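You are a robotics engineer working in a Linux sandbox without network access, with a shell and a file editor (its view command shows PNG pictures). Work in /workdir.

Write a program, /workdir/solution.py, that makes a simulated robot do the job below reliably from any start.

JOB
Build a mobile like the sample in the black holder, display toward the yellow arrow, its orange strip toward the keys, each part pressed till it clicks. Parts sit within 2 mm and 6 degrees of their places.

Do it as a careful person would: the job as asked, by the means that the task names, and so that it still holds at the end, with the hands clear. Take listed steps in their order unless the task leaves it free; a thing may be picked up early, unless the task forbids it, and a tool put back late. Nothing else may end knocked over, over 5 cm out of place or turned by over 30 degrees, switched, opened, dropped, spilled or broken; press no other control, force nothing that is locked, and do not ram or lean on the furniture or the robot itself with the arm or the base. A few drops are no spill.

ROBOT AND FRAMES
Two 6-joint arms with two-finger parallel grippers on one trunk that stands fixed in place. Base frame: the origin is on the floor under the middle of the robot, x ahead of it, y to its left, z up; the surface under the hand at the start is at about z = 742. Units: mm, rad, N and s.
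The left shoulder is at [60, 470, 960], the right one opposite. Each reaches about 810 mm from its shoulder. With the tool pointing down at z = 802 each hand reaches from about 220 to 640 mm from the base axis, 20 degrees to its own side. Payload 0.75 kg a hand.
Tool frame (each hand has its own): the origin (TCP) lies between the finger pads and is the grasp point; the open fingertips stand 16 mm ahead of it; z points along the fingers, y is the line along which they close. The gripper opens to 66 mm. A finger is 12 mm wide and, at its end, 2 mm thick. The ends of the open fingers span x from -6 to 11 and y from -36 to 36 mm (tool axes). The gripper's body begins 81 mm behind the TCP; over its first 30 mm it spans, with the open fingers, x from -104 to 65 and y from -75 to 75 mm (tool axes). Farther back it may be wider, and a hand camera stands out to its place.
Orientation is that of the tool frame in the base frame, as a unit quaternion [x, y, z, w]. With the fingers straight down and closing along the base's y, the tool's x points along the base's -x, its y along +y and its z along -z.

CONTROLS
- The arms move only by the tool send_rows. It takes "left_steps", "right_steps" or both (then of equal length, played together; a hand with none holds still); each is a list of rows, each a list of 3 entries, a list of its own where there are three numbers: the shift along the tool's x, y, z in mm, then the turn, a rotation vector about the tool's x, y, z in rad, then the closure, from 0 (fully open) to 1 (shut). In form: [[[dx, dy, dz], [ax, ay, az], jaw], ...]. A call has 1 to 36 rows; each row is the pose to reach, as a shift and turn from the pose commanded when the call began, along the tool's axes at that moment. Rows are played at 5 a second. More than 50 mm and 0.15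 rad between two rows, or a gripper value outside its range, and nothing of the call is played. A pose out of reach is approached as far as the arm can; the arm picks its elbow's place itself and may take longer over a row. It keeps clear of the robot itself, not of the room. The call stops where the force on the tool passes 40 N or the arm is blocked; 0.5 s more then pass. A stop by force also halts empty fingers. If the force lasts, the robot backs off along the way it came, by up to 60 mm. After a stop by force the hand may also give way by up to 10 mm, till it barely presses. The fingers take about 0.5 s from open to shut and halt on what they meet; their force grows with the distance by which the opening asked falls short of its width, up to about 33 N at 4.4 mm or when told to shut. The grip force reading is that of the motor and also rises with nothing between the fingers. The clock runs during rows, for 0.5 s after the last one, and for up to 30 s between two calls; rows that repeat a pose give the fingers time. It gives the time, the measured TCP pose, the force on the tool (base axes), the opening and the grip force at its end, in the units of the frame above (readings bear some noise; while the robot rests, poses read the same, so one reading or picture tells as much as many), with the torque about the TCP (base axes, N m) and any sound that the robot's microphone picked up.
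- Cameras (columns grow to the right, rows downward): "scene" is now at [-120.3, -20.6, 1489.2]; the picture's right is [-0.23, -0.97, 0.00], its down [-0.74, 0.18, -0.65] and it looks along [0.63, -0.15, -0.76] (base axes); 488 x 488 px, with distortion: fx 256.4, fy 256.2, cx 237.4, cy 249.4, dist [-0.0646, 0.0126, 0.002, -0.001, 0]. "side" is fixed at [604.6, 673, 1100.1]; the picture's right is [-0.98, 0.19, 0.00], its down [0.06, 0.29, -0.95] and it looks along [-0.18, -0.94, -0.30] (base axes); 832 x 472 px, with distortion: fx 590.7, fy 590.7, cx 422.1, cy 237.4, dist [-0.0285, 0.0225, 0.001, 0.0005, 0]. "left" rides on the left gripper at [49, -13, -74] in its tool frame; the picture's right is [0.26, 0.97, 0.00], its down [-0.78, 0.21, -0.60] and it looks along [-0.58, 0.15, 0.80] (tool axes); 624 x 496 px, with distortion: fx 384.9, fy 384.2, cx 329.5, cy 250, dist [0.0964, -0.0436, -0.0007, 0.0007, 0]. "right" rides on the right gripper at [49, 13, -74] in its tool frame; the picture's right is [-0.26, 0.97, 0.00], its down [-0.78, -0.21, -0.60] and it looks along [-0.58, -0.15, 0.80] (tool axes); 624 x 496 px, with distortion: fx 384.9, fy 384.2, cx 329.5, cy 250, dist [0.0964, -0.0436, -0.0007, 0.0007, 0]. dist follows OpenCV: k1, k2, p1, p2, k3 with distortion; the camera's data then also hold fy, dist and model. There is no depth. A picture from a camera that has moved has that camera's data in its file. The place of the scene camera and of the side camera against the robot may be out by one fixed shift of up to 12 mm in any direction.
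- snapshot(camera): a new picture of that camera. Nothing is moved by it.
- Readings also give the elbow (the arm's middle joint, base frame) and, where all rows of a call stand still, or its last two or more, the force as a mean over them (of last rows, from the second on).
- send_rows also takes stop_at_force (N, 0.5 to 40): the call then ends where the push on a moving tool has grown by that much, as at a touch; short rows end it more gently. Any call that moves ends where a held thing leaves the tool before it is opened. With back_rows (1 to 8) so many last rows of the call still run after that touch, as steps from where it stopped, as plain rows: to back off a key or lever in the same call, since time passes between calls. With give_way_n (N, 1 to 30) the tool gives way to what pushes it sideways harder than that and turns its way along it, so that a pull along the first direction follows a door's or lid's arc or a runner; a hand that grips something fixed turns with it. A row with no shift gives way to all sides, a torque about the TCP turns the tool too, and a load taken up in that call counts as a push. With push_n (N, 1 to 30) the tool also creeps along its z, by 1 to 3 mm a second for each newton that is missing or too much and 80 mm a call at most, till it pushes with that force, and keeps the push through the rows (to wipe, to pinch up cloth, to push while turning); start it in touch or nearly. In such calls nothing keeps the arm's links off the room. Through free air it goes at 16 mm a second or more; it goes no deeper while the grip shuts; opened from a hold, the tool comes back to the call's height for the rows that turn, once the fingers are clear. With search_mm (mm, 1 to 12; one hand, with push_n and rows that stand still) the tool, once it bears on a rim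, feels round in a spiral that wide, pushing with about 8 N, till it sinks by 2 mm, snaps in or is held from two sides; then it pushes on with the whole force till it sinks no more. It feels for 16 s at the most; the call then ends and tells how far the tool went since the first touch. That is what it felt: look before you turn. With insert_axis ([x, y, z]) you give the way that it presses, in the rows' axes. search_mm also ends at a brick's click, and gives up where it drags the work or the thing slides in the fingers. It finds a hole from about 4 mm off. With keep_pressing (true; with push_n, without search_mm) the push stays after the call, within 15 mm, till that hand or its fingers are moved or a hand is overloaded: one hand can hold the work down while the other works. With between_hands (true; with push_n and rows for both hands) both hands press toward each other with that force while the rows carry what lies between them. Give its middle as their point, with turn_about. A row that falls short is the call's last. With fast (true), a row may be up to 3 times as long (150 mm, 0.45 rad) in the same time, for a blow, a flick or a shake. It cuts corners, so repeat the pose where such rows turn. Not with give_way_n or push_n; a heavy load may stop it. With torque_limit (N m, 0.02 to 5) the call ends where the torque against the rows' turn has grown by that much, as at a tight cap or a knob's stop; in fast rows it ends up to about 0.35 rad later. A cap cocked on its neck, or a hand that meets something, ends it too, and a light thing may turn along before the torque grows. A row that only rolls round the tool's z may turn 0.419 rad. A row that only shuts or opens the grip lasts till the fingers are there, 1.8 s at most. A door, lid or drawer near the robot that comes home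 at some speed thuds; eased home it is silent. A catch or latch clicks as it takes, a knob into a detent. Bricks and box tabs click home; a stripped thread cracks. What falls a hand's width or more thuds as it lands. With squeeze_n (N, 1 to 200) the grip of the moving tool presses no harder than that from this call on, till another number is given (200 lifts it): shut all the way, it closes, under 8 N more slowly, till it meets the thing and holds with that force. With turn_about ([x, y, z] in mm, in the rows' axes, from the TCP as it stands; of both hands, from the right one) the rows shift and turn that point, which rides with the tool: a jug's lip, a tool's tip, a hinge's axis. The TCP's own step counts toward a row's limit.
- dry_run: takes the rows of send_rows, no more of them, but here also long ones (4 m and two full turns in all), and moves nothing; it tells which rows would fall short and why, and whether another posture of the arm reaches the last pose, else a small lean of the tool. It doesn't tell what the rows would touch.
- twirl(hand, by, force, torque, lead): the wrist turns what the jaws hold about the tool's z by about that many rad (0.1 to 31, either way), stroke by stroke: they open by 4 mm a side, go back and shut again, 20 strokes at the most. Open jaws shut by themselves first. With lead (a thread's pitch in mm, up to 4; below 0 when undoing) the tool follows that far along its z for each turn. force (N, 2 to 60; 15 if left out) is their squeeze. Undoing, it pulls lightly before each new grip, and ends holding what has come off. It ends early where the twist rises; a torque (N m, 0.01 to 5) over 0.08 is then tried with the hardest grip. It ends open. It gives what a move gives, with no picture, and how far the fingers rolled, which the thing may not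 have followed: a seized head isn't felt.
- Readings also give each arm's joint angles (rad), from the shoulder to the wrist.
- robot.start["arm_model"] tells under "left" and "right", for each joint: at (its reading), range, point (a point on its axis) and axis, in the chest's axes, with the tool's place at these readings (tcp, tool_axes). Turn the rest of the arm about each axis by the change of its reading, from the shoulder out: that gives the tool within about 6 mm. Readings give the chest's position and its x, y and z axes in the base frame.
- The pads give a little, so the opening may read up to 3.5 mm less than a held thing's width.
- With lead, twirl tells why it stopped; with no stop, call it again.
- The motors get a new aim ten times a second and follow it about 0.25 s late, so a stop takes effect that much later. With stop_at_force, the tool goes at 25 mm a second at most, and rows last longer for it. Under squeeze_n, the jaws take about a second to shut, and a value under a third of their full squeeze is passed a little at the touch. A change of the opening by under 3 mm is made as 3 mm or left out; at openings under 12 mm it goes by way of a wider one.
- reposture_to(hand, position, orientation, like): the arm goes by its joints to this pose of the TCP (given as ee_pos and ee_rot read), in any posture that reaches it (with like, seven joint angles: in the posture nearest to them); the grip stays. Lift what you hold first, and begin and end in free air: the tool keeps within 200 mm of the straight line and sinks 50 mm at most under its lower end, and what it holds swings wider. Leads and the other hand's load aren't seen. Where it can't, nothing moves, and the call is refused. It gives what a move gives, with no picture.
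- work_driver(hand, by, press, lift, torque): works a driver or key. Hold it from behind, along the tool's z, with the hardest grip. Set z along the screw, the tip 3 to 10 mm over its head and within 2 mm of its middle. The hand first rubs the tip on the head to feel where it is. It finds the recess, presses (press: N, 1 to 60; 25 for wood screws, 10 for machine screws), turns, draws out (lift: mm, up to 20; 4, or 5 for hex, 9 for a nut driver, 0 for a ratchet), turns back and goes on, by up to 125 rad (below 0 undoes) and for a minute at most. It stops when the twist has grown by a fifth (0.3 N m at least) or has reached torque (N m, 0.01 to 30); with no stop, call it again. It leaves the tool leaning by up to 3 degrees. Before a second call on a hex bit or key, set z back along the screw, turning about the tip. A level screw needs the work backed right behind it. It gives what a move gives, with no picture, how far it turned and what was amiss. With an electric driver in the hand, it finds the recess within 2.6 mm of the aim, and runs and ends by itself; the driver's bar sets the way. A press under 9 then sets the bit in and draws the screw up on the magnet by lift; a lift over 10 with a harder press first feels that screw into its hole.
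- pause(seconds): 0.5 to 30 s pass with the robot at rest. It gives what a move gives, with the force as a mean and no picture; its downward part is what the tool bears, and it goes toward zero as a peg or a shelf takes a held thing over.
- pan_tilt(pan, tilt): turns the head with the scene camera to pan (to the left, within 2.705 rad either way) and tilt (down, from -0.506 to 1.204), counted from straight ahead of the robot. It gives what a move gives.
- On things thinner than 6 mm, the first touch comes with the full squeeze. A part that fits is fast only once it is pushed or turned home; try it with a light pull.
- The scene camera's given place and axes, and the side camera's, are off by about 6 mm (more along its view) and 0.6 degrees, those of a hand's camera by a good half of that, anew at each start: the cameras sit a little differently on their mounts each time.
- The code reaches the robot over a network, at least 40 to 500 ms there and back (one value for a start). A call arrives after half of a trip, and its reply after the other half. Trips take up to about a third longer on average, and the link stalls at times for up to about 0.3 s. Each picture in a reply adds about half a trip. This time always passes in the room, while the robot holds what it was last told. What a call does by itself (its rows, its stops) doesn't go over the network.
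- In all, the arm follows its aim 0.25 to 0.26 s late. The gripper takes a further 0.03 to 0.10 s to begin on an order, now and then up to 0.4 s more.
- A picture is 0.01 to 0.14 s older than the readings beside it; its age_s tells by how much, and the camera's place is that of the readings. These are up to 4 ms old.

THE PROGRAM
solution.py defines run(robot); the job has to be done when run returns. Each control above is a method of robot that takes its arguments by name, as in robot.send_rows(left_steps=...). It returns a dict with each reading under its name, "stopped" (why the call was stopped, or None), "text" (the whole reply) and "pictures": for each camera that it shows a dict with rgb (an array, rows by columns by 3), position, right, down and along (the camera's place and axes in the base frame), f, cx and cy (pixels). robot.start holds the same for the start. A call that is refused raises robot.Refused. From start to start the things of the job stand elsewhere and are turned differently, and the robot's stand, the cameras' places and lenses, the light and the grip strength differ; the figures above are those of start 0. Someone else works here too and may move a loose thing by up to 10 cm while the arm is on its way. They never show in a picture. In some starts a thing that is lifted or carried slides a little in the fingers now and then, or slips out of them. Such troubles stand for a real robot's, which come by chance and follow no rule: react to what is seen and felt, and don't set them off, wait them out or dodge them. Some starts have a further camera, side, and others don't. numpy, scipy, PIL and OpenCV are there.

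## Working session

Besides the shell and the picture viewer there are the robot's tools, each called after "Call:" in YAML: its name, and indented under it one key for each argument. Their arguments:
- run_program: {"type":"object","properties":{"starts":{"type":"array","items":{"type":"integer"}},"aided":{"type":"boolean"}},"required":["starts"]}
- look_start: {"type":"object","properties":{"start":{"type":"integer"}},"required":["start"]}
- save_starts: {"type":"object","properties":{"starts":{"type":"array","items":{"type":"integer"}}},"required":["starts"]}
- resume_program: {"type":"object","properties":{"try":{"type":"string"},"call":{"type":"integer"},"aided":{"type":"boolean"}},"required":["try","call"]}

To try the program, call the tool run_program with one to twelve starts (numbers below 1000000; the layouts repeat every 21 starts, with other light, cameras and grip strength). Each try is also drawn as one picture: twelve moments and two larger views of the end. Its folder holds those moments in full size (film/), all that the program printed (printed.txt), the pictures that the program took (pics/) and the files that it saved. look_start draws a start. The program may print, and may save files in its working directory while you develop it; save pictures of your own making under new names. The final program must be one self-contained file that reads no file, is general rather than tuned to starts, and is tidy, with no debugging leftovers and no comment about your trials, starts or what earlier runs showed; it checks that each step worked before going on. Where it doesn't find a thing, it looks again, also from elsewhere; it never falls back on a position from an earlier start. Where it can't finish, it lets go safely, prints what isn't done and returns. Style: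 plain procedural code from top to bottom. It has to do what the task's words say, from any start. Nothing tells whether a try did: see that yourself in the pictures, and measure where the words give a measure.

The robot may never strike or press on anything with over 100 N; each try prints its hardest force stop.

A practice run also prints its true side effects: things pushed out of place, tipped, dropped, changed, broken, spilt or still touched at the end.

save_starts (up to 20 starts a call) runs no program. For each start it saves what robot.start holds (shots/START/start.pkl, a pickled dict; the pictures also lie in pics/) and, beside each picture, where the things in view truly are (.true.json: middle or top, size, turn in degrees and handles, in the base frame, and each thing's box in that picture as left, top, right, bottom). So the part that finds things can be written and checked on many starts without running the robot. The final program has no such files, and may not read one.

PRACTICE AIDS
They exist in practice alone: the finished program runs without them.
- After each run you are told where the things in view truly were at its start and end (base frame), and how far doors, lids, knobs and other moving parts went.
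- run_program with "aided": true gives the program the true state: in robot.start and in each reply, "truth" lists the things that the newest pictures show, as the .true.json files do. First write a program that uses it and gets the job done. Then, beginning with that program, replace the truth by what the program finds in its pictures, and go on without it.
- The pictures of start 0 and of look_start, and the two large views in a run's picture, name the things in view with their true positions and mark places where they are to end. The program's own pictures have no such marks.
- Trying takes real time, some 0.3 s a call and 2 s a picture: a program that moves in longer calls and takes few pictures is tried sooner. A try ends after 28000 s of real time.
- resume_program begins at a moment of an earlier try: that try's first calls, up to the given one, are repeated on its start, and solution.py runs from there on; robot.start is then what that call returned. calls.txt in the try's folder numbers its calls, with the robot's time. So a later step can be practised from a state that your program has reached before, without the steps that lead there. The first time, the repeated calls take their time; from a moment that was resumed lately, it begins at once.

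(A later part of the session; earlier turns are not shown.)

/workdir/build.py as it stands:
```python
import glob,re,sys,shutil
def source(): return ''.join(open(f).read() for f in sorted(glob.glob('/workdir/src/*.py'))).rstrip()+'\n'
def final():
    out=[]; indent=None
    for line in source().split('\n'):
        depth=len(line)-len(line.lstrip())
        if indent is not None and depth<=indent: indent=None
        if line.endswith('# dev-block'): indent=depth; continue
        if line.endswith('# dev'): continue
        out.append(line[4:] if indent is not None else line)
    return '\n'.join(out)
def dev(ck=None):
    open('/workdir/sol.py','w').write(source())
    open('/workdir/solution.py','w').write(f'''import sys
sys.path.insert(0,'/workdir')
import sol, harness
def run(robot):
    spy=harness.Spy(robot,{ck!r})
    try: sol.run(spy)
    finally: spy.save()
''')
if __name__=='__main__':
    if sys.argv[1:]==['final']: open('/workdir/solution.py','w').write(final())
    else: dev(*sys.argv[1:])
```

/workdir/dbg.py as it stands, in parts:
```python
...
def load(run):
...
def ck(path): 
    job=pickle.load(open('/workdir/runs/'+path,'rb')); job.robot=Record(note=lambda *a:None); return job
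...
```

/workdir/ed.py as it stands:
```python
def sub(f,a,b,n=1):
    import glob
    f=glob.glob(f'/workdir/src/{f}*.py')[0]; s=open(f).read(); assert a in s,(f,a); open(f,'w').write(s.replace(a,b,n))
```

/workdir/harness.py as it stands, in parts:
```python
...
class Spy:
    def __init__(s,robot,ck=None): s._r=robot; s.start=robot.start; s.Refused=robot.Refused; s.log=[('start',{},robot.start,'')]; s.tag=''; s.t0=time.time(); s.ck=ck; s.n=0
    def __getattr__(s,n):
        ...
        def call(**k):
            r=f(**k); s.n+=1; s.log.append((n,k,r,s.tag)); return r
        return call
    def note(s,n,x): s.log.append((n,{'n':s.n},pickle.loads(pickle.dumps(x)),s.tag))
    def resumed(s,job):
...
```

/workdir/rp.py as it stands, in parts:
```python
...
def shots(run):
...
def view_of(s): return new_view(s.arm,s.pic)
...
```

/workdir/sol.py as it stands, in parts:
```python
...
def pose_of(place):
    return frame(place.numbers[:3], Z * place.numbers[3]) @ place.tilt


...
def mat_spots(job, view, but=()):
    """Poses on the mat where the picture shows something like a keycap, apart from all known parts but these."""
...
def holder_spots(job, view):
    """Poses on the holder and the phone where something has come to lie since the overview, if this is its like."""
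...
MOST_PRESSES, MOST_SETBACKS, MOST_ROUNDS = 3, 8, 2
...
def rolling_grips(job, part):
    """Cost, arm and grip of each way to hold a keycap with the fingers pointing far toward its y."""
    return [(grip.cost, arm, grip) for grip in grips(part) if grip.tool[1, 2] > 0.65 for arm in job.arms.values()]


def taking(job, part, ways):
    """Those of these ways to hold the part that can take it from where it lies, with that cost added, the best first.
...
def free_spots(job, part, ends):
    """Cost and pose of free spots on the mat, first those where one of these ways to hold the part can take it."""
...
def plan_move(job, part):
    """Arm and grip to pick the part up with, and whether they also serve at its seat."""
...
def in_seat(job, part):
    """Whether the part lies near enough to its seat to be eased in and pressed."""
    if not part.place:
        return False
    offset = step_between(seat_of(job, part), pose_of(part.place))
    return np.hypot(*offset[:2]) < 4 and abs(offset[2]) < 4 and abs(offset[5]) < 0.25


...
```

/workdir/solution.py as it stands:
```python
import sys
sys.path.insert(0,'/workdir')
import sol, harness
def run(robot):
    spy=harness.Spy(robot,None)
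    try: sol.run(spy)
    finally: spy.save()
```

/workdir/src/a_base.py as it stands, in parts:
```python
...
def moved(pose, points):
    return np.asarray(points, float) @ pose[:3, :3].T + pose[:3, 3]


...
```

```bash
cd /workdir && python - <<'E'
s=open('harness.py').read()
s=s.replace("def __init__(s,robot,ck=None): s._r=robot;","def __init__(s,robot,ck=None,inject=0): s.inject=inject; s.load=None; s.due=None; s.rng=np.random.default_rng(int(abs(robot.start['left_ee_pos'][0]*1000+robot.start['right_ee_pos'][2]*77))); s.drops={}; s._r=robot;")
s=s.replace("""            r=f(**k); s.n+=1;""","""            fake=s.fault(k) if n=='send_rows' and s.inject else None
            r=f(**k); s.n+=1
            if fake:
                r=dict(r); r['stopped']='dropped on purpose (practice)'; print('  [drop]',fake,'call',s.n)
            0;""")
s=s.replace("    def note(s,n,x)","""    def fault(s,k):
        # practice only: open the jaws in mid-carry, to exercise the recovery from slips
        job=s.__dict__.get('job')
        if not job: return None
        key=next(iter(k)); arm=job.arms[key[:-6]]
        if not arm.load or arm.jaw<1: return None
        name=arm.load.part.name
        if arm.load is not s.load:
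            s.load=arm.load; p=s.inject*(1 if arm.load.part.kind=='cap' else 0.6)*(0.25**s.drops.get(name,0))
            s.due=int(s.rng.choice([1,2,2,3,3,3,4,4,5,6,7])) if s.rng.random()<p else None
        if s.due is None: return None
        s.due-=1
        if s.due>=0: return None
        s.due=None; rows=k[key]; i=int(s.rng.integers(len(rows))); jaw=max(0.0,1-(arm.width+5)/66)
        j=min(i+1,len(rows)-1)
        k[key]=rows[:i]+[[*rows[i][:2],jaw],[*rows[j][:2],jaw],[*rows[j][:2],jaw]]+[[*rows[j][:2],1.0]]*4
        s.drops[name]=s.drops.get(name,0)+1
        return name
    def note(s,n,x)""")
s=s.replace("            0; s.log","            s.log")
open('harness.py','w').write(s)
s=open('build.py').read()
s=s.replace("import glob,re,sys,shutil","import glob,re,sys,shutil,os")
s=s.replace("spy=harness.Spy(robot,{ck!r})","spy=harness.Spy(robot,{ck!r},{float(os.environ.get('INJECT',0))})")
open('build.py','w').write(s)
E
sed -n 1,16p harness.py
cat > t66.py <<'E'
from rp import *
import t35
def upgrade(job):
    job.overview=None; job.pops=0; job.popped_at=np.eye(4); job.lost_at={}
    for p in [job.holder,*job.parts.values()]: p.rounds=0
    return job
if __name__=='__main__':
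  run='026_start27'
  job=upgrade(ck(run+'/ck_call.pkl'))
  for n in ('call','end','cover'):
    t=time.time(); a,g,d=plan_move(job,job.parts[n]); print(n,a.hand,d,g.heading,g.lean,time.time()-t)
  p=job.parts['5']
  t=time.time(); w=taking(job,p,rolling_grips(job,p)); print(len(w),[round(x[0],1) for x in w[:5]],time.time()-t)
  t=time.time(); w=free_spots(job,p,rolling_grips(job,p)); print(len(w),[round(x[0],1) for x in w[:5]],time.time()-t)
  S=shots(run)
  job=upgrade(ck(run+'/ck_last.pkl'))
  for s in S[-30:]:
    v=view_of(s); v.arm=job.arms[s.hand]; t=time.time()
    sp=mat_spots(job,v); print(s.i,len(sp),[np.round(moved(np.linalg.inv(pose_of(job.holder.place)),q[:3,3])) for q in sp],round(time.time()-t,2))
  job.overview=v; print(holder_spots(job,v))
E
OPENBLAS_NUM_THREADS=1 python t66.py
```

```text
# dev only: logs every call of the program
import pickle, time, numpy as np
class Spy:
    def __init__(s,robot,ck=None,inject=0): s.inject=inject; s.load=None; s.due=None; s.rng=np.random.default_rng(int(abs(robot.start['left_ee_pos'][0]*1000+robot.start['right_ee_pos'][2]*77))); s.drops={}; s._r=robot; s.start=robot.start; s.Refused=robot.Refused; s.log=[('start',{},robot.start,'')]; s.tag=''; s.t0=time.time(); s.ck=ck; s.n=0
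    def __getattr__(s,n):
        f=getattr(s._r,n)
        def call(**k):
            fake=s.fault(k) if n=='send_rows' and s.inject else None
            r=f(**k); s.n+=1
            if fake:
                r=dict(r); r['stopped']='dropped on purpose (practice)'; print('  [drop]',fake,'call',s.n)
            s.log.append((n,k,r,s.tag)); return r
        return call
    def fault(s,k):
        # practice only: open the jaws in mid-carry, to exercise the recovery from slips
        job=s.__dict__.get('job')
call right False 4.71238898038469 0.3490658503988659 4.644386291503906
end right True 3.141592653589793 0.3490658503988659 1.0890350341796875
cover left False 4.71238898038469 0.13962634015954636 5.527603387832642
0 [] 0.009676694869995117
300 [np.float64(1.0), np.float64(1.0), np.float64(1.0), np.float64(1.0), np.float64(1.0)] 0.6668238639831543
1452 0 [] 0.92
1454 0 [] 0.29
1458 0 [] 0.25
1463 0 [] 0.26
1465 0 [] 0.25
1470 0 [] 0.25
1472 0 [] 0.25
1474 0 [] 0.51
1476 0 [] 0.25
1482 0 [] 0.25
1484 0 [] 0.26
1486 0 [] 0.26
1488 0 [] 0.24
1490 0 [] 0.23
1492 0 [] 0.25
1496 0 [] 0.25
1498 0 [] 0.25
1502 0 [] 0.24
1504 0 [] 0.25
1506 0 [] 0.26
1512 0 [] 0.25
1515 0 [] 0.24
1517 0 [] 0.25
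1519 0 [] 0.24
1521 0 [] 0.24
1523 0 [] 0.24
1528 0 [] 0.23
1531 0 [] 0.23
1533 0 [] 0.23
1536 0 [] 0.24
[]
```

```bash
cd /workdir && python - <<'E'
from ed import sub
sub('g',"part.seated, part.rounds = in_seat(job, part), 0","part.seated = in_seat(job, part)")
sub('g',"MOST_PRESSES, MOST_SETBACKS, MOST_ROUNDS = 3, 8, 2","MOST_PRESSES, MOST_SETBACKS, MOST_ROUNDS = 3, 8, 3")
E
INJECT=0.2 python build.py && cat solution.py
```

```text
import sys
sys.path.insert(0,'/workdir')
import sol, harness
def run(robot):
    spy=harness.Spy(robot,None,0.2)
    try: sol.run(spy)
    finally: spy.save()
```

Call:
run_program:
  starts: [100,101,102,103,104,105,106,107,108,109,110,111]
  aided: true

```text
start 100: the program ran to its end; ended at 1734 s after 886 calls; force stops 1, the hardest at 40 N; side effects: none; picture: runs/027_start100/film.png
truly, at the start (base frame, mm): keypad phone body middle [313.0, -37.0, 749.0], turned -141.0 degrees; small display middle [419.0, 263.0, 755.0], turned -42.0 degrees; call keycap middle [542.0, -105.0, 745.0], turned 81.0 degrees; one keycap middle [547.0, -211.0, 745.0], turned 171.0 degrees; two keycap middle [429.0, -1.0, 745.0], turned 144.0 degrees; three keycap middle [522.0, -75.0, 745.0], turned 139.0 degrees; four keycap middle [392.0, -93.0, 745.0], turned -102.0 degrees; five keycap middle [463.0, -24.0, 745.0], turned -34.0 degrees; six keycap middle [559.0, -138.0, 745.0], turned -94.0 degrees; seven keycap middle [456.0, 24.0, 745.0], turned -44.0 degrees; eight keycap middle [358.0, 159.0, 745.0], turned -67.0 degrees; nine keycap middle [466.0, -130.0, 745.0], turned 148.0 degrees; star keycap middle [596.0, -3.0, 745.0], turned 60.0 degrees; zero keycap middle [510.0, 46.0, 745.0], turned -26.0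 degrees; hash keycap middle [304.0, 128.0, 745.0], turned 93.0 degrees; red front cover middle [266.0, 253.0, 745.0], turned -66.0 degrees
truly, at the end (base frame, mm): keypad phone body middle [397.0, 71.0, 763.0], turned -45.0 degrees; small display middle [421.0, 95.0, 765.0], turned -45.0 degrees; call keycap middle [385.0, 82.0, 767.0], turned -46.0 degrees; end keycap middle [408.0, 59.0, 767.0], turned -46.0 degrees; one keycap middle [376.0, 73.0, 767.0], turned -45.0 degrees; two keycap middle [387.0, 62.0, 767.0], turned -45.0 degrees; three keycap middle [399.0, 50.0, 767.0], turned -45.0 degrees; four keycap middle [366.0, 64.0, 767.0], turned -46.0 degrees; five keycap middle [378.0, 52.0, 767.0], turned -45.0 degrees; six keycap middle [390.0, 41.0, 767.0], turned -45.0 degrees; seven keycap middle [357.0, 55.0, 767.0], turned -45.0 degrees; eight keycap middle [369.0, 43.0, 767.0], turned -46.0 degrees; nine keycap middle [381.0, 31.0, 767.0], turned -45.0 degrees; star keycap middle [348.0, 46.0, 767.0], turned -45.0 degrees; zero keycap middle [360.0, 34.0, 767.0], turned -45.0 degrees; hash keycap middle [371.0, 22.0, 767.0], turned -46.0 degrees
  [drop] end call 243
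end: the end slipped out of the fingers
4: the right arm was stopped: stopped in row 2 (right hand): the force on the tool passed its limit at 40 N (the readings are from after the stop); the commanded pose is now the measured one
  [drop] * call 366
*: the right arm was stopped: dropped on purpose (practice)
  [drop] 3 call 574
3: the 3 slipped out of the fingers
  [drop] 0 call 780
0: the 0 slipped out of the fingers
  [drop] 2 call 814
2: the 2 slipped out of the fingers
  [drop] 8 call 840
8: the 8 slipped out of the fingers
  [drop] cover call 868
cover: the cover slipped out of the fingers
calls 886 real 1672s cpu 178s

start 101: the program ran to its end; ended at 2037 s after 1034 calls; force stops 0; side effects: none; picture: runs/027_start101/film.png
truly, at the start (base frame, mm): keypad phone body middle [344.0, 88.0, 749.0], turned 104.0 degrees; small display middle [500.0, 103.0, 755.0], turned -54.0 degrees; call keycap middle [398.0, -178.0, 745.0], turned 128.0 degrees; end keycap middle [455.0, -318.0, 745.0], turned 122.0 degrees; one keycap middle [371.0, -237.0, 745.0], turned 32.0 degrees; two keycap middle [248.0, 47.0, 745.0], turned -40.0 degrees; three keycap middle [382.0, -114.0, 745.0], turned -84.0 degrees; four keycap middle [260.0, -156.0, 745.0], turned -82.0 degrees; five keycap middle [205.0, -56.0, 745.0], turned 135.0 degrees; six keycap middle [249.0, -2.0, 745.0], turned 148.0 degrees; seven keycap middle [350.0, -271.0, 745.0], turned 57.0 degrees; eight keycap middle [292.0, -124.0, 745.0], turned -121.0 degrees; nine keycap middle [450.0, -259.0, 745.0], turned -14.0 degrees; star keycap middle [524.0, -145.0, 745.0], turned 23.0 degrees; zero keycap middle [225.0, -284.0, 745.0], turned 54.0 degrees; hash keycap middle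 [446.0, 34.0, 745.0], turned -164.0 degrees
truly, at the end (base frame, mm): keypad phone body middle [380.0, -29.0, 763.0], turned -90.0 degrees; small display middle [414.0, -29.0, 765.0], turned -90.0 degrees; call keycap middle [380.0, -13.0, 767.0], turned -90.0 degrees; end keycap middle [380.0, -46.0, 767.0], turned -90.0 degrees; one keycap middle [367.0, -13.0, 767.0], turned -90.0 degrees; two keycap middle [367.0, -29.0, 767.0], turned -90.0 degrees; three keycap middle [367.0, -46.0, 767.0], turned -89.0 degrees; four keycap middle [354.0, -13.0, 767.0], turned -91.0 degrees; five keycap middle [354.0, -30.0, 767.0], turned -89.0 degrees; six keycap middle [354.0, -46.0, 767.0], turned -91.0 degrees; seven keycap middle [341.0, -13.0, 767.0], turned -90.0 degrees; eight keycap middle [341.0, -30.0, 767.0], turned -90.0 degrees; nine keycap middle [341.0, -46.0, 767.0], turned -91.0 degrees; star keycap middle [328.0, -13.0, 767.0], turned -90.0 degrees; zero keycap middle [328.0, -30.0, 767.0], turned -90.0 degrees; hash keycap middle [328.0, -46.0, 767.0], turned -91.0 degrees
  [drop] call call 174
call: the right arm was stopped: dropped on purpose (practice)
  [drop] 6 call 332
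6: the 6 slipped out of the fingers
5: the fingers missed the 5
  [drop] 5 call 681
5: the 5 slipped out of the fingers
5: the fingers missed the 5
calls 1034 real 1886s cpu 200s

start 102: the program ran to its end; ended at 574 s after 261 calls; force stops 0; side effects: none; picture: runs/027_start102/film.png
truly, at the start (base frame, mm): keypad phone body middle [305.0, 28.0, 749.0], turned -45.0 degrees; small display middle [387.0, 182.0, 755.0], turned -78.0 degrees; call keycap middle [428.0, -185.0, 745.0], turned 58.0 degrees; end keycap middle [524.0, -316.0, 745.0], turned -87.0 degrees; one keycap middle [541.0, -283.0, 745.0], turned 173.0 degrees; two keycap middle [469.0, 109.0, 745.0], turned -153.0 degrees; three keycap middle [480.0, -156.0, 745.0], turned -178.0 degrees; four keycap middle [566.0, -53.0, 745.0], turned 177.0 degrees; five keycap middle [520.0, -127.0, 745.0], turned 1.0 degrees; six keycap middle [611.0, -74.0, 745.0], turned 67.0 degrees; seven keycap middle [542.0, -152.0, 745.0], turned -52.0 degrees; eight keycap middle [619.0, -212.0, 745.0], turned 167.0 degrees; nine keycap middle [643.0, -154.0, 745.0], turned 127.0 degrees; star keycap middle [615.0, -385.0, 745.0], turned -71.0 degrees; zero keycap middle [506.0, -68.0, 745.0], turned -114.0 degrees; hash keycap middle [710.0, -198.0, 745.0], turned -106.0 degrees
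truly, at the end (base frame, mm): keypad phone body middle [376.0, 12.0, 760.0], turned 45.0 degrees; small display middle [491.0, 24.0, 758.0], turned -45.0 degrees; call keycap middle [428.0, -185.0, 745.0], turned 58.0 degrees; end keycap middle [524.0, -316.0, 745.0], turned -87.0 degrees; one keycap middle [541.0, -283.0, 745.0], turned 173.0 degrees; two keycap middle [469.0, 109.0, 745.0], turned -153.0 degrees; three keycap middle [480.0, -156.0, 745.0], turned -178.0 degrees; four keycap middle [566.0, -53.0, 745.0], turned 177.0 degrees; five keycap middle [520.0, -127.0, 745.0], turned 1.0 degrees; six keycap middle [611.0, -74.0, 745.0], turned 67.0 degrees; seven keycap middle [542.0, -152.0, 745.0], turned -52.0 degrees; eight keycap middle [619.0, -212.0, 745.0], turned 167.0 degrees; nine keycap middle [643.0, -154.0, 745.0], turned 127.0 degrees; star keycap middle [615.0, -385.0, 745.0], turned -71.0 degrees; zero keycap middle [506.0, -68.0, 745.0], turned -114.0 degrees; hash keycap middle [710.0, -198.0, 745.0], turned -106.0 degrees
  [drop] display call 146
display: the left arm was stopped: dropped on purpose (practice)
display: the fingers did not get down to the display
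  [drop] display call 219
display: the display slipped out of the fingers
display: no grip reaches the display
display: no grip reaches the display
display: no grip reaches the display
display: no grip reaches the display
display: no grip reaches the display
display: no grip reaches the display
display: no grip reaches the display
display: no grip reaches the display
display: no grip reaches the display
display: no grip reaches the display
display: no grip reaches the display
display: no grip reaches the display
display: no grip reaches the display
display: no grip reaches the display
display: no grip reaches the display
display: no grip reaches the display
display: no grip reaches the display
display: no grip reaches the display
display: no grip reaches the display
display: no grip reaches the display
display: no grip reaches the display
Stopped: the display could not be fitted. Not fitted: display, call, end, 1, 2, 3, 4, 5, 6, 7, 8, 9, *, 0, #, cover
calls 261 real 765s cpu 162s

start 103: the program ran to its end; ended at 1832 s after 1020 calls; force stops 0; side effects: none; picture: runs/027_start103/film.png
truly, at the start (base frame, mm): keypad phone body middle [419.0, 94.0, 749.0], turned -80.0 degrees; small display middle [576.0, 134.0, 755.0], turned -77.0 degrees; call keycap middle [631.0, -240.0, 745.0], turned 159.0 degrees; end keycap middle [522.0, -240.0, 745.0], turned -112.0 degrees; one keycap middle [494.0, -146.0, 745.0], turned 175.0 degrees; two keycap middle [364.0, -16.0, 745.0], turned -166.0 degrees; three keycap middle [518.0, -415.0, 745.0], turned -121.0 degrees; four keycap middle [388.0, -132.0, 745.0], turned 179.0 degrees; five keycap middle [422.0, -343.0, 745.0], turned -170.0 degrees; six keycap middle [411.0, -264.0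, 745.0], turned -146.0 degrees; seven keycap middle [377.0, -387.0, 745.0], turned -155.0 degrees; eight keycap middle [524.0, -159.0, 745.0], turned 104.0 degrees; nine keycap middle [325.0, 24.0, 745.0], turned 178.0 degrees; star keycap middle [444.0, -160.0, 745.0], turned -10.0 degrees; zero keycap middle [401.0, -210.0, 745.0], turned 138.0 degrees; hash keycap middle [357.0, -235.0, 745.0], turned 178.0 degrees
truly, at the end (base frame, mm): keypad phone body middle [480.0, -30.0, 763.0], turned -90.0 degrees; small display middle [514.0, -30.0, 765.0], turned -90.0 degrees; call keycap middle [480.0, -13.0, 767.0], turned -91.0 degrees; end keycap middle [480.0, -46.0, 767.0], turned -91.0 degrees; one keycap middle [467.0, -13.0, 767.0], turned -90.0 degrees; two keycap middle [467.0, -30.0, 767.0], turned -90.0 degrees; three keycap middle [467.0, -46.0, 767.0], turned -90.0 degrees; four keycap middle [454.0, -13.0, 767.0], turned -87.0 degrees; five keycap middle [454.0, -30.0, 767.0], turned -89.0 degrees; six keycap middle [454.0, -46.0, 767.0], turned -90.0 degrees; seven keycap middle [441.0, -13.0, 767.0], turned -89.0 degrees; eight keycap middle [441.0, -30.0, 767.0], turned -91.0 degrees; nine keycap middle [441.0, -46.0, 767.0], turned -91.0 degrees; star keycap middle [428.0, -13.0, 767.0], turned -90.0 degrees; zero keycap middle [428.0, -30.0, 767.0], turned -90.0 degrees; hash keycap middle [428.0, -46.0, 767.0], turned -90.0 degrees
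  [drop] call call 191
call: the call slipped out of the fingers
0: the 0 slipped out of the fingers
calls 1020 real 1765s cpu 192s

start 104: the program ran to its end; ended at 1900 s after 957 calls; force stops 0; side effects: none; picture: runs/027_start104/film.png
truly, at the start (base frame, mm): keypad phone body middle [433.0, 77.0, 749.0], turned -118.0 degrees; small display middle [559.0, 146.0, 755.0], turned -76.0 degrees; call keycap middle [325.0, -138.0, 745.0], turned 36.0 degrees; end keycap middle [319.0, 64.0, 745.0], turned 168.0 degrees; one keycap middle [540.0, -117.0, 745.0], turned -48.0 degrees; two keycap middle [485.0, -366.0, 745.0], turned -43.0 degrees; three keycap middle [522.0, -386.0, 745.0], turned -65.0 degrees; four keycap middle [398.0, -347.0, 745.0], turned 120.0 degrees; five keycap middle [354.0, -273.0, 745.0], turned 97.0 degrees; six keycap middle [326.0, 9.0, 745.0], turned 103.0 degrees; seven keycap middle [339.0, -80.0, 745.0], turned 164.0 degrees; eight keycap middle [383.0, -214.0, 745.0], turned -143.0 degrees; nine keycap middle [328.0, -311.0, 745.0], turned 58.0 degrees; star keycap middle [384.0, -103.0, 745.0], turned 131.0 degrees; zero keycap middle [569.0, -229.0, 745.0], turned 21.0 degrees; hash keycap middle [478.0, -256.0, 745.0], turned 165.0 degrees
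truly, at the end (base frame, mm): keypad phone body middle [480.0, -30.0, 763.0], turned -90.0 degrees; small display middle [514.0, -30.0, 765.0], turned -90.0 degrees; call keycap middle [480.0, -13.0, 767.0], turned -90.0 degrees; end keycap middle [480.0, -47.0, 767.0], turned -90.0 degrees; one keycap middle [467.0, -13.0, 767.0], turned -90.0 degrees; two keycap middle [467.0, -30.0, 767.0], turned -90.0 degrees; three keycap middle [467.0, -47.0, 767.0], turned -89.0 degrees; four keycap middle [454.0, -13.0, 767.0], turned -91.0 degrees; five keycap middle [454.0, -30.0, 767.0], turned -90.0 degrees; six keycap middle [454.0, -47.0, 767.0], turned -90.0 degrees; seven keycap middle [441.0, -13.0, 767.0], turned -89.0 degrees; eight keycap middle [441.0, -30.0, 767.0], turned -89.0 degrees; nine keycap middle [441.0, -47.0, 767.0], turned -90.0 degrees; star keycap middle [428.0, -13.0, 767.0], turned -88.0 degrees; zero keycap middle [428.0, -30.0, 767.0], turned -90.0 degrees; hash keycap middle [428.0, -47.0, 767.0], turned -90.0 degrees
  [drop] display call 131
display: the display slipped out of the fingers
  [drop] 4 call 292
4: the 4 slipped out of the fingers
  [drop] 6 call 330
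6: the right arm was stopped: dropped on purpose (practice)
*: the * slipped out of the fingers
  [drop] 1 call 545
1: the 1 slipped out of the fingers
  [drop] 3 call 581
3: the 3 slipped out of the fingers
calls 957 real 1716s cpu 177s

start 105: the program ran to its end; ended at 1909 s after 1149 calls; force stops 0; side effects: none; picture: runs/027_start105/film.png
truly, at the start (base frame, mm): keypad phone body middle [438.0, 146.0, 749.0], turned -51.0 degrees; small display middle [618.0, 91.0, 755.0], turned -74.0 degrees; call keycap middle [353.0, 1.0, 745.0], turned 52.0 degrees; end keycap middle [517.0, -417.0, 745.0], turned 163.0 degrees; one keycap middle [426.0, -372.0, 745.0], turned -48.0 degrees; two keycap middle [627.0, -231.0, 745.0], turned -168.0 degrees; three keycap middle [344.0, -256.0, 745.0], turned 147.0 degrees; four keycap middle [569.0, -333.0, 745.0], turned 0.0 degrees; five keycap middle [332.0, -296.0, 745.0], turned -147.0 degrees; six keycap middle [602.0, -158.0, 745.0], turned 93.0 degrees; seven keycap middle [482.0, -167.0, 745.0], turned -166.0 degrees; eight keycap middle [314.0, 50.0, 745.0], turned -2.0 degrees; nine keycap middle [420.0, -198.0, 745.0], turned 152.0 degrees; star keycap middle [570.0, -156.0, 745.0], turned 108.0 degrees; zero keycap middle [539.0, 98.0, 745.0], turned 138.0 degrees; hash keycap middle [297.0, -202.0, 745.0], turned -150.0 degrees
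truly, at the end (base frame, mm): keypad phone body middle [480.0, -30.0, 763.0], turned -90.0 degrees; small display middle [514.0, -30.0, 765.0], turned -90.0 degrees; call keycap middle [480.0, -13.0, 767.0], turned -90.0 degrees; end keycap middle [480.0, -46.0, 767.0], turned -91.0 degrees; one keycap middle [467.0, -13.0, 767.0], turned -90.0 degrees; two keycap middle [467.0, -30.0, 767.0], turned -89.0 degrees; three keycap middle [467.0, -46.0, 767.0], turned -90.0 degrees; four keycap middle [454.0, -13.0, 767.0], turned -90.0 degrees; five keycap middle [454.0, -30.0, 767.0], turned -89.0 degrees; six keycap middle [454.0, -46.0, 767.0], turned -90.0 degrees; seven keycap middle [441.0, -13.0, 767.0], turned -91.0 degrees; eight keycap middle [441.0, -30.0, 767.0], turned -90.0 degrees; nine keycap middle [441.0, -46.0, 767.0], turned -89.0 degrees; star keycap middle [428.0, -13.0, 767.0], turned -90.0 degrees; zero keycap middle [428.0, -30.0, 767.0], turned -92.0 degrees; hash keycap middle [428.0, -46.0, 767.0], turned -90.0 degrees
end: the fingers missed the end
end: the fingers missed the end
  [drop] 5 call 767
5: the 5 slipped out of the fingers
  [drop] 0 call 800
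0: the 0 slipped out of the fingers
0: the 0 slipped out of the fingers
  [drop] 2 call 1005
2: the 2 slipped out of the fingers
calls 1149 real 1873s cpu 218s

start 106: the program ran to its end; ended at 1662 s after 1014 calls; force stops 0; side effects: none; picture: runs/027_start106/film.png
truly, at the start (base frame, mm): keypad phone body middle [259.0, 42.0, 749.0], turned -46.0 degrees; small display middle [378.0, 123.0, 755.0], turned -49.0 degrees; call keycap middle [524.0, 82.0, 745.0], turned 21.0 degrees; end keycap middle [508.0, -164.0, 745.0], turned -119.0 degrees; one keycap middle [463.0, -103.0, 745.0], turned 51.0 degrees; two keycap middle [424.0, 176.0, 745.0], turned -74.0 degrees; three keycap middle [314.0, -71.0, 745.0], turned -105.0 degrees; four keycap middle [475.0, -198.0, 745.0], turned -163.0 degrees; five keycap middle [514.0, -239.0, 745.0], turned 59.0 degrees; six keycap middle [525.0, -15.0, 745.0], turned -125.0 degrees; seven keycap middle [510.0, -87.0, 745.0], turned -30.0 degrees; eight keycap middle [404.0, -102.0, 745.0], turned -97.0 degrees; nine keycap middle [357.0, 216.0, 745.0], turned -105.0 degrees; star keycap middle [364.0, -38.0, 745.0], turned 171.0 degrees; zero keycap middle [585.0, 46.0, 745.0], turned -102.0 degrees; hash keycap middle [469.0, 194.0, 745.0], turned 122.0 degrees
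truly, at the end (base frame, mm): keypad phone body middle [431.0, 35.0, 763.0], turned -45.0 degrees; small display middle [455.0, 59.0, 765.0], turned -45.0 degrees; call keycap middle [419.0, 47.0, 767.0], turned -40.0 degrees; end keycap middle [443.0, 24.0, 767.0], turned -45.0 degrees; one keycap middle [410.0, 38.0, 767.0], turned -45.0 degrees; two keycap middle [422.0, 26.0, 767.0], turned -47.0 degrees; three keycap middle [434.0, 14.0, 767.0], turned -43.0 degrees; four keycap middle [401.0, 29.0, 767.0], turned -44.0 degrees; five keycap middle [413.0, 17.0, 767.0], turned -44.0 degrees; six keycap middle [425.0, 5.0, 767.0], turned -45.0 degrees; seven keycap middle [392.0, 19.0, 767.0], turned -45.0 degrees; eight keycap middle [404.0, 8.0, 767.0], turned -45.0 degrees; nine keycap middle [415.0, -4.0, 767.0], turned -46.0 degrees; star keycap middle [383.0, 10.0, 767.0], turned -45.0 degrees; zero keycap middle [395.0, -2.0, 767.0], turned -46.0 degrees; hash keycap middle [406.0, -13.0, 767.0], turned -45.0 degrees
  [drop] call call 150
call: the call slipped out of the fingers
9: the 9 did not go into its seat
2: the 2 slipped out of the fingers
calls 1014 real 1643s cpu 189s

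start 107: the program ran to its end; ended at 1518 s after 903 calls; force stops 0; side effects: none; picture: runs/027_start107/film.png
truly, at the start (base frame, mm): keypad phone body middle [396.0, 87.0, 749.0], turned 107.0 degrees; small display middle [552.0, 79.0, 755.0], turned -72.0 degrees; call keycap middle [468.0, -235.0, 745.0], turned -73.0 degrees; end keycap middle [571.0, -256.0, 745.0], turned 4.0 degrees; one keycap middle [350.0, -59.0, 745.0], turned -15.0 degrees; two keycap middle [633.0, -151.0, 745.0], turned -79.0 degrees; three keycap middle [415.0, -285.0, 745.0], turned 102.0 degrees; four keycap middle [427.0, -188.0, 745.0], turned -31.0 degrees; five keycap middle [423.0, -396.0, 745.0], turned 180.0 degrees; six keycap middle [512.0, -289.0, 745.0], turned -154.0 degrees; seven keycap middle [479.0, -183.0, 745.0], turned 85.0 degrees; eight keycap middle [605.0, 44.0, 745.0], turned -59.0 degrees; nine keycap middle [391.0, -194.0, 745.0], turned 111.0 degrees; star keycap middle [334.0, -382.0, 745.0], turned -177.0 degrees; zero keycap middle [462.0, -113.0, 745.0], turned 45.0 degrees; hash keycap middle [304.0, -9.0, 745.0], turned -135.0 degrees
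truly, at the end (base frame, mm): keypad phone body middle [480.0, -30.0, 763.0], turned -90.0 degrees; small display middle [514.0, -30.0, 765.0], turned -90.0 degrees; call keycap middle [480.0, -13.0, 767.0], turned -90.0 degrees; end keycap middle [480.0, -46.0, 767.0], turned -90.0 degrees; one keycap middle [467.0, -13.0, 767.0], turned -90.0 degrees; two keycap middle [467.0, -30.0, 767.0], turned -90.0 degrees; three keycap middle [467.0, -46.0, 767.0], turned -91.0 degrees; four keycap middle [454.0, -13.0, 767.0], turned -89.0 degrees; five keycap middle [454.0, -30.0, 767.0], turned -89.0 degrees; six keycap middle [454.0, -46.0, 767.0], turned -90.0 degrees; seven keycap middle [441.0, -13.0, 767.0], turned -88.0 degrees; eight keycap middle [441.0, -30.0, 767.0], turned -90.0 degrees; nine keycap middle [441.0, -46.0, 767.0], turned -90.0 degrees; star keycap middle [428.0, -13.0, 767.0], turned -90.0 degrees; zero keycap middle [428.0, -30.0, 767.0], turned -91.0 degrees; hash keycap middle [428.0, -46.0, 767.0], turned -90.0 degrees
6: the 6 did not go into its seat
  [drop] 6 call 328
6: the 6 slipped out of the fingers
  [drop] * call 384
*: the * slipped out of the fingers
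  [drop] # call 415
#: the # slipped out of the fingers
  [drop] 1 call 453
1: the 1 slipped out of the fingers
calls 903 real 1476s cpu 156s

start 108: the program ran to its end; ended at 1644 s after 953 calls; force stops 0; side effects: none; picture: runs/027_start108/film.png
truly, at the start (base frame, mm): keypad phone body middle [273.0, 49.0, 749.0], turned -29.0 degrees; small display middle [429.0, 181.0, 755.0], turned -79.0 degrees; call keycap middle [415.0, -85.0, 745.0], turned -59.0 degrees; end keycap middle [325.0, -49.0, 745.0], turned -16.0 degrees; one keycap middle [539.0, 38.0, 745.0], turned 74.0 degrees; two keycap middle [296.0, -67.0, 745.0], turned -39.0 degrees; three keycap middle [559.0, -143.0, 745.0], turned 60.0 degrees; four keycap middle [540.0, -330.0, 745.0], turned 51.0 degrees; five keycap middle [607.0, -256.0, 745.0], turned -57.0 degrees; six keycap middle [588.0, 15.0, 745.0], turned -107.0 degrees; seven keycap middle [679.0, -134.0, 745.0], turned -9.0 degrees; eight keycap middle [389.0, -104.0, 745.0], turned -77.0 degrees; nine keycap middle [465.0, -225.0, 745.0], turned 127.0 degrees; star keycap middle [535.0, -240.0, 745.0], turned 44.0 degrees; zero keycap middle [515.0, -67.0, 745.0], turned -102.0 degrees; hash keycap middle [520.0, -151.0, 745.0], turned -29.0 degrees
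truly, at the end (base frame, mm): keypad phone body middle [431.0, 35.0, 763.0], turned -45.0 degrees; small display middle [455.0, 59.0, 765.0], turned -45.0 degrees; call keycap middle [420.0, 47.0, 767.0], turned -45.0 degrees; end keycap middle [443.0, 23.0, 767.0], turned -44.0 degrees; one keycap middle [410.0, 37.0, 767.0], turned -45.0 degrees; two keycap middle [422.0, 26.0, 767.0], turned -45.0 degrees; three keycap middle [434.0, 14.0, 767.0], turned -45.0 degrees; four keycap middle [401.0, 28.0, 767.0], turned -45.0 degrees; five keycap middle [413.0, 16.0, 767.0], turned -45.0 degrees; six keycap middle [425.0, 5.0, 767.0], turned -45.0 degrees; seven keycap middle [392.0, 19.0, 767.0], turned -46.0 degrees; eight keycap middle [404.0, 7.0, 767.0], turned -45.0 degrees; nine keycap middle [416.0, -4.0, 767.0], turned -45.0 degrees; star keycap middle [383.0, 10.0, 767.0], turned -45.0 degrees; zero keycap middle [395.0, -2.0, 767.0], turned -45.0 degrees; hash keycap middle [406.0, -14.0, 767.0], turned -45.0 degrees
  [drop] display call 126
display: the display slipped out of the fingers
  [drop] call call 179
call: the call slipped out of the fingers
  [drop] end call 252
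end: the end slipped out of the fingers
  [drop] 4 call 293
4: the 4 slipped out of the fingers
  [drop] 6 call 359
6: the 6 slipped out of the fingers
  [drop] 9 call 734
9: the 9 slipped out of the fingers
  [drop] 5 call 774
5: the 5 slipped out of the fingers
0: the 0 slipped out of the fingers
  [drop] 8 call 884
8: the 8 slipped out of the fingers
calls 953 real 1573s cpu 172s

start 109: the program ran to its end; ended at 1995 s after 1099 calls; force stops 0; side effects: none; picture: runs/027_start109/film.png
truly, at the start (base frame, mm): keypad phone body middle [269.0, 134.0, 749.0], turned -43.0 degrees; small display middle [371.0, 256.0, 755.0], turned -51.0 degrees; call keycap middle [572.0, 116.0, 745.0], turned -113.0 degrees; end keycap middle [501.0, 68.0, 745.0], turned 15.0 degrees; one keycap middle [622.0, -193.0, 745.0], turned -37.0 degrees; two keycap middle [653.0, 175.0, 745.0], turned -36.0 degrees; three keycap middle [426.0, -56.0, 745.0], turned 174.0 degrees; four keycap middle [540.0, -187.0, 745.0], turned 99.0 degrees; five keycap middle [358.0, -41.0, 745.0], turned 69.0 degrees; six keycap middle [477.0, -82.0, 745.0], turned -49.0 degrees; seven keycap middle [469.0, -29.0, 745.0], turned 45.0 degrees; eight keycap middle [632.0, 30.0, 745.0], turned -42.0 degrees; nine keycap middle [457.0, 247.0, 745.0], turned -100.0 degrees; star keycap middle [613.0, -62.0, 745.0], turned -153.0 degrees; zero keycap middle [323.0, 25.0, 745.0], turned 97.0 degrees; hash keycap middle [454.0, -180.0, 745.0], turned -31.0 degrees
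truly, at the end (base frame, mm): keypad phone body middle [431.0, 106.0, 763.0], turned -45.0 degrees; small display middle [455.0, 130.0, 765.0], turned -45.0 degrees; call keycap middle [420.0, 118.0, 767.0], turned -44.0 degrees; end keycap middle [443.0, 94.0, 767.0], turned -45.0 degrees; one keycap middle [410.0, 108.0, 767.0], turned -45.0 degrees; two keycap middle [422.0, 97.0, 767.0], turned -46.0 degrees; three keycap middle [434.0, 85.0, 767.0], turned -46.0 degrees; four keycap middle [401.0, 99.0, 767.0], turned -44.0 degrees; five keycap middle [413.0, 87.0, 767.0], turned -45.0 degrees; six keycap middle [425.0, 76.0, 767.0], turned -45.0 degrees; seven keycap middle [392.0, 90.0, 767.0], turned -46.0 degrees; eight keycap middle [404.0, 78.0, 767.0], turned -44.0 degrees; nine keycap middle [416.0, 66.0, 767.0], turned -44.0 degrees; star keycap middle [383.0, 81.0, 767.0], turned -45.0 degrees; zero keycap middle [395.0, 69.0, 767.0], turned -44.0 degrees; hash keycap middle [406.0, 57.0, 767.0], turned -45.0 degrees
body: the body slipped out of the fingers
  [drop] call call 175
call: the call slipped out of the fingers
  [drop] 6 call 354
6: the 6 slipped out of the fingers
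  [drop] 7 call 607
7: the 7 slipped out of the fingers
2: the fingers did not get down to the 2
calls 1099 real 1824s cpu 207s

start 110: the program ran to its end; ended at 2160 s after 1230 calls; force stops 0; side effects: none; picture: runs/027_start110/film.png
truly, at the start (base frame, mm): keypad phone body middle [421.0, 103.0, 749.0], turned -80.0 degrees; small display middle [634.0, 69.0, 755.0], turned -87.0 degrees; call keycap middle [440.0, -361.0, 745.0], turned 55.0 degrees; end keycap middle [594.0, -162.0, 745.0], turned -140.0 degrees; one keycap middle [548.0, -413.0, 745.0], turned -82.0 degrees; two keycap middle [343.0, -188.0, 745.0], turned -95.0 degrees; three keycap middle [542.0, -99.0, 745.0], turned -21.0 degrees; four keycap middle [386.0, -119.0, 745.0], turned -105.0 degrees; five keycap middle [528.0, -251.0, 745.0], turned -38.0 degrees; six keycap middle [593.0, -226.0, 745.0], turned -142.0 degrees; seven keycap middle [324.0, -152.0, 745.0], turned 34.0 degrees; eight keycap middle [612.0, -91.0, 745.0], turned 150.0 degrees; nine keycap middle [348.0, 12.0, 745.0], turned -21.0 degrees; star keycap middle [464.0, -238.0, 745.0], turned 100.0 degrees; zero keycap middle [553.0, 69.0, 745.0], turned -143.0 degrees; hash keycap middle [458.0, -113.0, 745.0], turned 125.0 degrees
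truly, at the end (base frame, mm): keypad phone body middle [480.0, -30.0, 763.0], turned -90.0 degrees; small display middle [514.0, -30.0, 765.0], turned -91.0 degrees; call keycap middle [480.0, -14.0, 767.0], turned -89.0 degrees; end keycap middle [480.0, -47.0, 767.0], turned -90.0 degrees; one keycap middle [467.0, -14.0, 767.0], turned -89.0 degrees; two keycap middle [467.0, -30.0, 767.0], turned -90.0 degrees; three keycap middle [467.0, -47.0, 767.0], turned -91.0 degrees; four keycap middle [454.0, -14.0, 767.0], turned -90.0 degrees; five keycap middle [454.0, -30.0, 767.0], turned -90.0 degrees; six keycap middle [454.0, -47.0, 767.0], turned -89.0 degrees; seven keycap middle [441.0, -14.0, 767.0], turned -91.0 degrees; eight keycap middle [441.0, -30.0, 767.0], turned -89.0 degrees; nine keycap middle [441.0, -47.0, 767.0], turned -92.0 degrees; star keycap middle [428.0, -14.0, 767.0], turned -91.0 degrees; zero keycap middle [428.0, -30.0, 767.0], turned -90.0 degrees; hash keycap middle [428.0, -47.0, 767.0], turned -90.0 degrees
  [drop] display call 113
display: the display slipped out of the fingers
  [drop] call call 194
call: the call slipped out of the fingers
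6: the 6 slipped out of the fingers
  [drop] 8 call 1064
8: the 8 slipped out of the fingers
calls 1230 real 1940s cpu 216s

start 111: the program ran to its end; ended at 2198 s after 1165 calls; force stops 0; side effects: none; picture: runs/027_start111/film.png
truly, at the start (base frame, mm): keypad phone body middle [368.0, 104.0, 749.0], turned -89.0 degrees; small display middle [525.0, 101.0, 755.0], turned -96.0 degrees; call keycap middle [565.0, -113.0, 745.0], turned 112.0 degrees; end keycap middle [303.0, -18.0, 745.0], turned -9.0 degrees; one keycap middle [382.0, -385.0, 745.0], turned 55.0 degrees; two keycap middle [419.0, -255.0, 745.0], turned 48.0 degrees; three keycap middle [325.0, -228.0, 745.0], turned 166.0 degrees; four keycap middle [369.0, -315.0, 745.0], turned 25.0 degrees; five keycap middle [604.0, -124.0, 745.0], turned -140.0 degrees; six keycap middle [466.0, -207.0, 745.0], turned 30.0 degrees; seven keycap middle [504.0, -166.0, 745.0], turned -150.0 degrees; eight keycap middle [522.0, -300.0, 745.0], turned -128.0 degrees; nine keycap middle [340.0, -38.0, 745.0], turned -81.0 degrees; star keycap middle [641.0, -324.0, 745.0], turned 1.0 degrees; zero keycap middle [404.0, -115.0, 745.0], turned -48.0 degrees; hash keycap middle [302.0, -160.0, 745.0], turned 56.0 degrees
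truly, at the end (base frame, mm): keypad phone body middle [480.0, -30.0, 763.0], turned -90.0 degrees; small display middle [514.0, -30.0, 765.0], turned -90.0 degrees; call keycap middle [480.0, -14.0, 767.0], turned -90.0 degrees; end keycap middle [480.0, -47.0, 767.0], turned -90.0 degrees; one keycap middle [467.0, -14.0, 767.0], turned -94.0 degrees; two keycap middle [467.0, -30.0, 767.0], turned -90.0 degrees; three keycap middle [467.0, -47.0, 767.0], turned -90.0 degrees; four keycap middle [454.0, -14.0, 767.0], turned -90.0 degrees; five keycap middle [454.0, -30.0, 767.0], turned -89.0 degrees; six keycap middle [454.0, -47.0, 767.0], turned -89.0 degrees; seven keycap middle [441.0, -14.0, 767.0], turned -90.0 degrees; eight keycap middle [441.0, -30.0, 767.0], turned -90.0 degrees; nine keycap middle [441.0, -47.0, 767.0], turned -90.0 degrees; star keycap middle [428.0, -14.0, 767.0], turned -90.0 degrees; zero keycap middle [428.0, -30.0, 767.0], turned -90.0 degrees; hash keycap middle [428.0, -47.0, 767.0], turned -89.0 degrees
  [drop] body call 122
body: the body slipped out of the fingers
  [drop] call call 233
call: the call slipped out of the fingers
  [drop] * call 461
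*: the * slipped out of the fingers
  [drop] 1 call 721
1: the 1 slipped out of the fingers
calls 1165 real 1954s cpu 220s
```

```bash
cd /workdir && python ana.py 027_start100 end 4 '*' cover; echo; python ana.py 027_start106 call 9; echo; python ana.py 027_start111 1; echo; python ana.py 027_start103 4; echo; python ana.py 027_start101 5; echo; python ana.py 027_start105 end; echo;  python ana.py 027_start102 display
```

```text
@227 end l! h180 l3 grip(1.1 0.8 -0.6)w10.2 L0.96(0.5 -0.1 -0.0 0.4) STOP dropped on purpose (practice) lies(0.0 -0.1 -0.5) t(0.1 -0.4 0.6) 16:0.5 24:1.5*
@260 4 r! h90 l20 grip(-0.8 1.1 0.6)w14.0 L0.94(-0.2 0.1 0.0 0.5) in0.0(-0.1 0.1 -1.5 0.3) lies(-0.2 0.2 0.4) t(-0.6 -0.4 1.5) 16:1.2 STOP stopped in row 2 (right hand): the force on the tool passed its limit at 40 N (the readings are from after the stop); the commanded pose is now the measured one
@343 * r~ h0 l41 grip(-0.6 -1.8 -1.4)w10.2 L0.88(-0.8 0.4 0.0 -1.1) STOP dropped on purpose (practice) L0.85(-0.3 -0.2 -0.0 0.7)
@386 * r! h90 l14 grip(1.2 -0.4 -1.0)w14.0 L0.93(-0.2 -0.2 0.0 0.2) in0.0(0.1 0.2 -1.2 -0.2) lies(0.1 0.2 -0.7) t(0.5 0.4 1.2) 16:1.4 24:2.8*
@855 cover l! h270 l8 grip(0.9 -0.8 -0.0)w57.0 L0.88(0.2 -0.2 0.8 0.2) STOP dropped on purpose (practice) lies(0.1 -0.4 -0.0) t(-0.6 -0.0 0.5) 16:0.0 24:0.5*


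@134 call l! h180 l-20 grip(0.9 -0.6 0.0)w10.2 L0.96(0.3 0.4 -0.0 -0.3) STOP dropped on purpose (practice) lies(-1.4 2.3 0.1) t(-0.1 -0.3 1.3) 16:1.5*
@620 9 l! h180 l-14 grip(0.5 0.5 -0.4)w10.2 L0.91(0.7 0.3 0.0 -0.2) in3.75(2.5 0.3 4.7 0.1) L0.93(-0.0 -0.0 0.0 0.0) in3.75(-0.0 1.2 4.1 -0.4) L0.94(0.0 -0.0 0.0 -0.1) in3.75(0.0 -0.2 2.0 0.2) L0.94(-0.0 -0.0 0.0 -0.0) in3.75(-0.2 0.3 0.8 0.1) L0.95(-0.0 -0.0 0.0 -0.1)
@695 9 r! h270 l-26 grip(-0.9 0.6 -0.7)w13.8 L0.93(0.3 0.6 0.0 -0.7) in0.0(0.0 -0.2 -0.8 -0.1) lies(0.1 0.5 -0.2) t(-0.1 0.2 0.5) 16:0.2 24:0.8*


@704 1 r! h90 l20 grip(1.5 -0.1 -0.7)w13.9 L0.96(-0.5 0.5 0.0 0.1) STOP dropped on purpose (practice) lies(-0.4 -0.3 0.1) t(0.3 -0.1 0.6) 16:0.4 24:1.5*


@383 4 r! h180 l20 grip(-0.7 -0.2 -0.3)w10.3 L0.88(0.7 0.1 -0.0 -0.7) in0.0(-0.2 -0.7 0.4 -0.1) lies(-0.0 0.1 0.8) t(-0.6 2.0 1.5) 16:1.5 24:2.2*


@625 5 r~ h0 l41 grip(-0.9 -3.1 -8.1)w0.0
@636 5 r~ h0 l41
@641 5 r~ h0 l32 grip(0.1 -0.9 -0.7)w10.1 L0.88(-0.2 0.2 -0.0 0.9)
@670 5 r! h0 l3 grip(1.8 -0.1 -0.0)w10.3 STOP dropped on purpose (practice)
@694 5 stray r~ h90 l20 grip(-0.2 -0.3 -0.9)w0.0
@708 5 stray l~ h0 l3 grip(-0.6 0.3 -0.5)w10.3 L0.26(0.2 -1.5 -0.0 -0.3)
@729 5 roll stray l~ h270 l-48 grip(-0.1 0.3 1.0)w13.9 L0.31(2.5 3.7 0.0 -17.6)
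@754 5 roll stray l~ h270 l-48 grip(-1.3 -0.1 0.9)w13.9 L0.95(-0.8 0.8 0.0 0.2)
@776 5 l! h0 l3 grip(0.3 0.1 0.4)w10.3 L0.97(-0.3 0.0 0.0 -0.2) in0.0(0.1 0.3 0.0 -0.0) lies(-0.2 -0.1 0.2) t(0.1 -0.4 0.3) 16:0.2 24:1.2*


@211 end r! h180 l14
@217 end r! h90 l20 grip(-1.3 -1.0 -2.0)w0.0
@227 end r! h90 l14 grip(0.9 0.5 -0.6)w0.0
@237 end r! h90 l20
@239 end r! h0 l-8 grip(-0.3 -0.1 0.3)w10.1 L0.93(0.8 -0.2 -0.0 -0.2) in0.0(0.5 0.5 1.1 -0.0) lies(0.5 -0.0 -0.3) t(-0.2 -0.5 1.0) 16:1.2*


@126 display l! h180 l-20 grip(0.1 0.9 -1.1)w38.9 L1.00(-0.3 -0.2 0.8 -0.0) STOP dropped on purpose (practice) L1.00(1.3 0.0 1.7 -0.1)
@157 display l! h180 l-20
@162 display l! h180 l-20
@179 display l! h180 l-20
@190 display l~ h90 l20 grip(0.1 0.5 0.5)w44.8 L1.00(0.0 0.1 -0.9 0.2)
@207 display l! h180 l-20
@209 display l! h180 l-20 grip(-1.7 0.8 -1.6)w38.9 STOP dropped on purpose (practice)
@225 display l! h180 l-20 grip(0.0 0.3 0.2)w38.9 L1.00(0.2 -0.3 0.4 -0.3) in0.0(-0.1 -0.2 -5.0 0.0)
```

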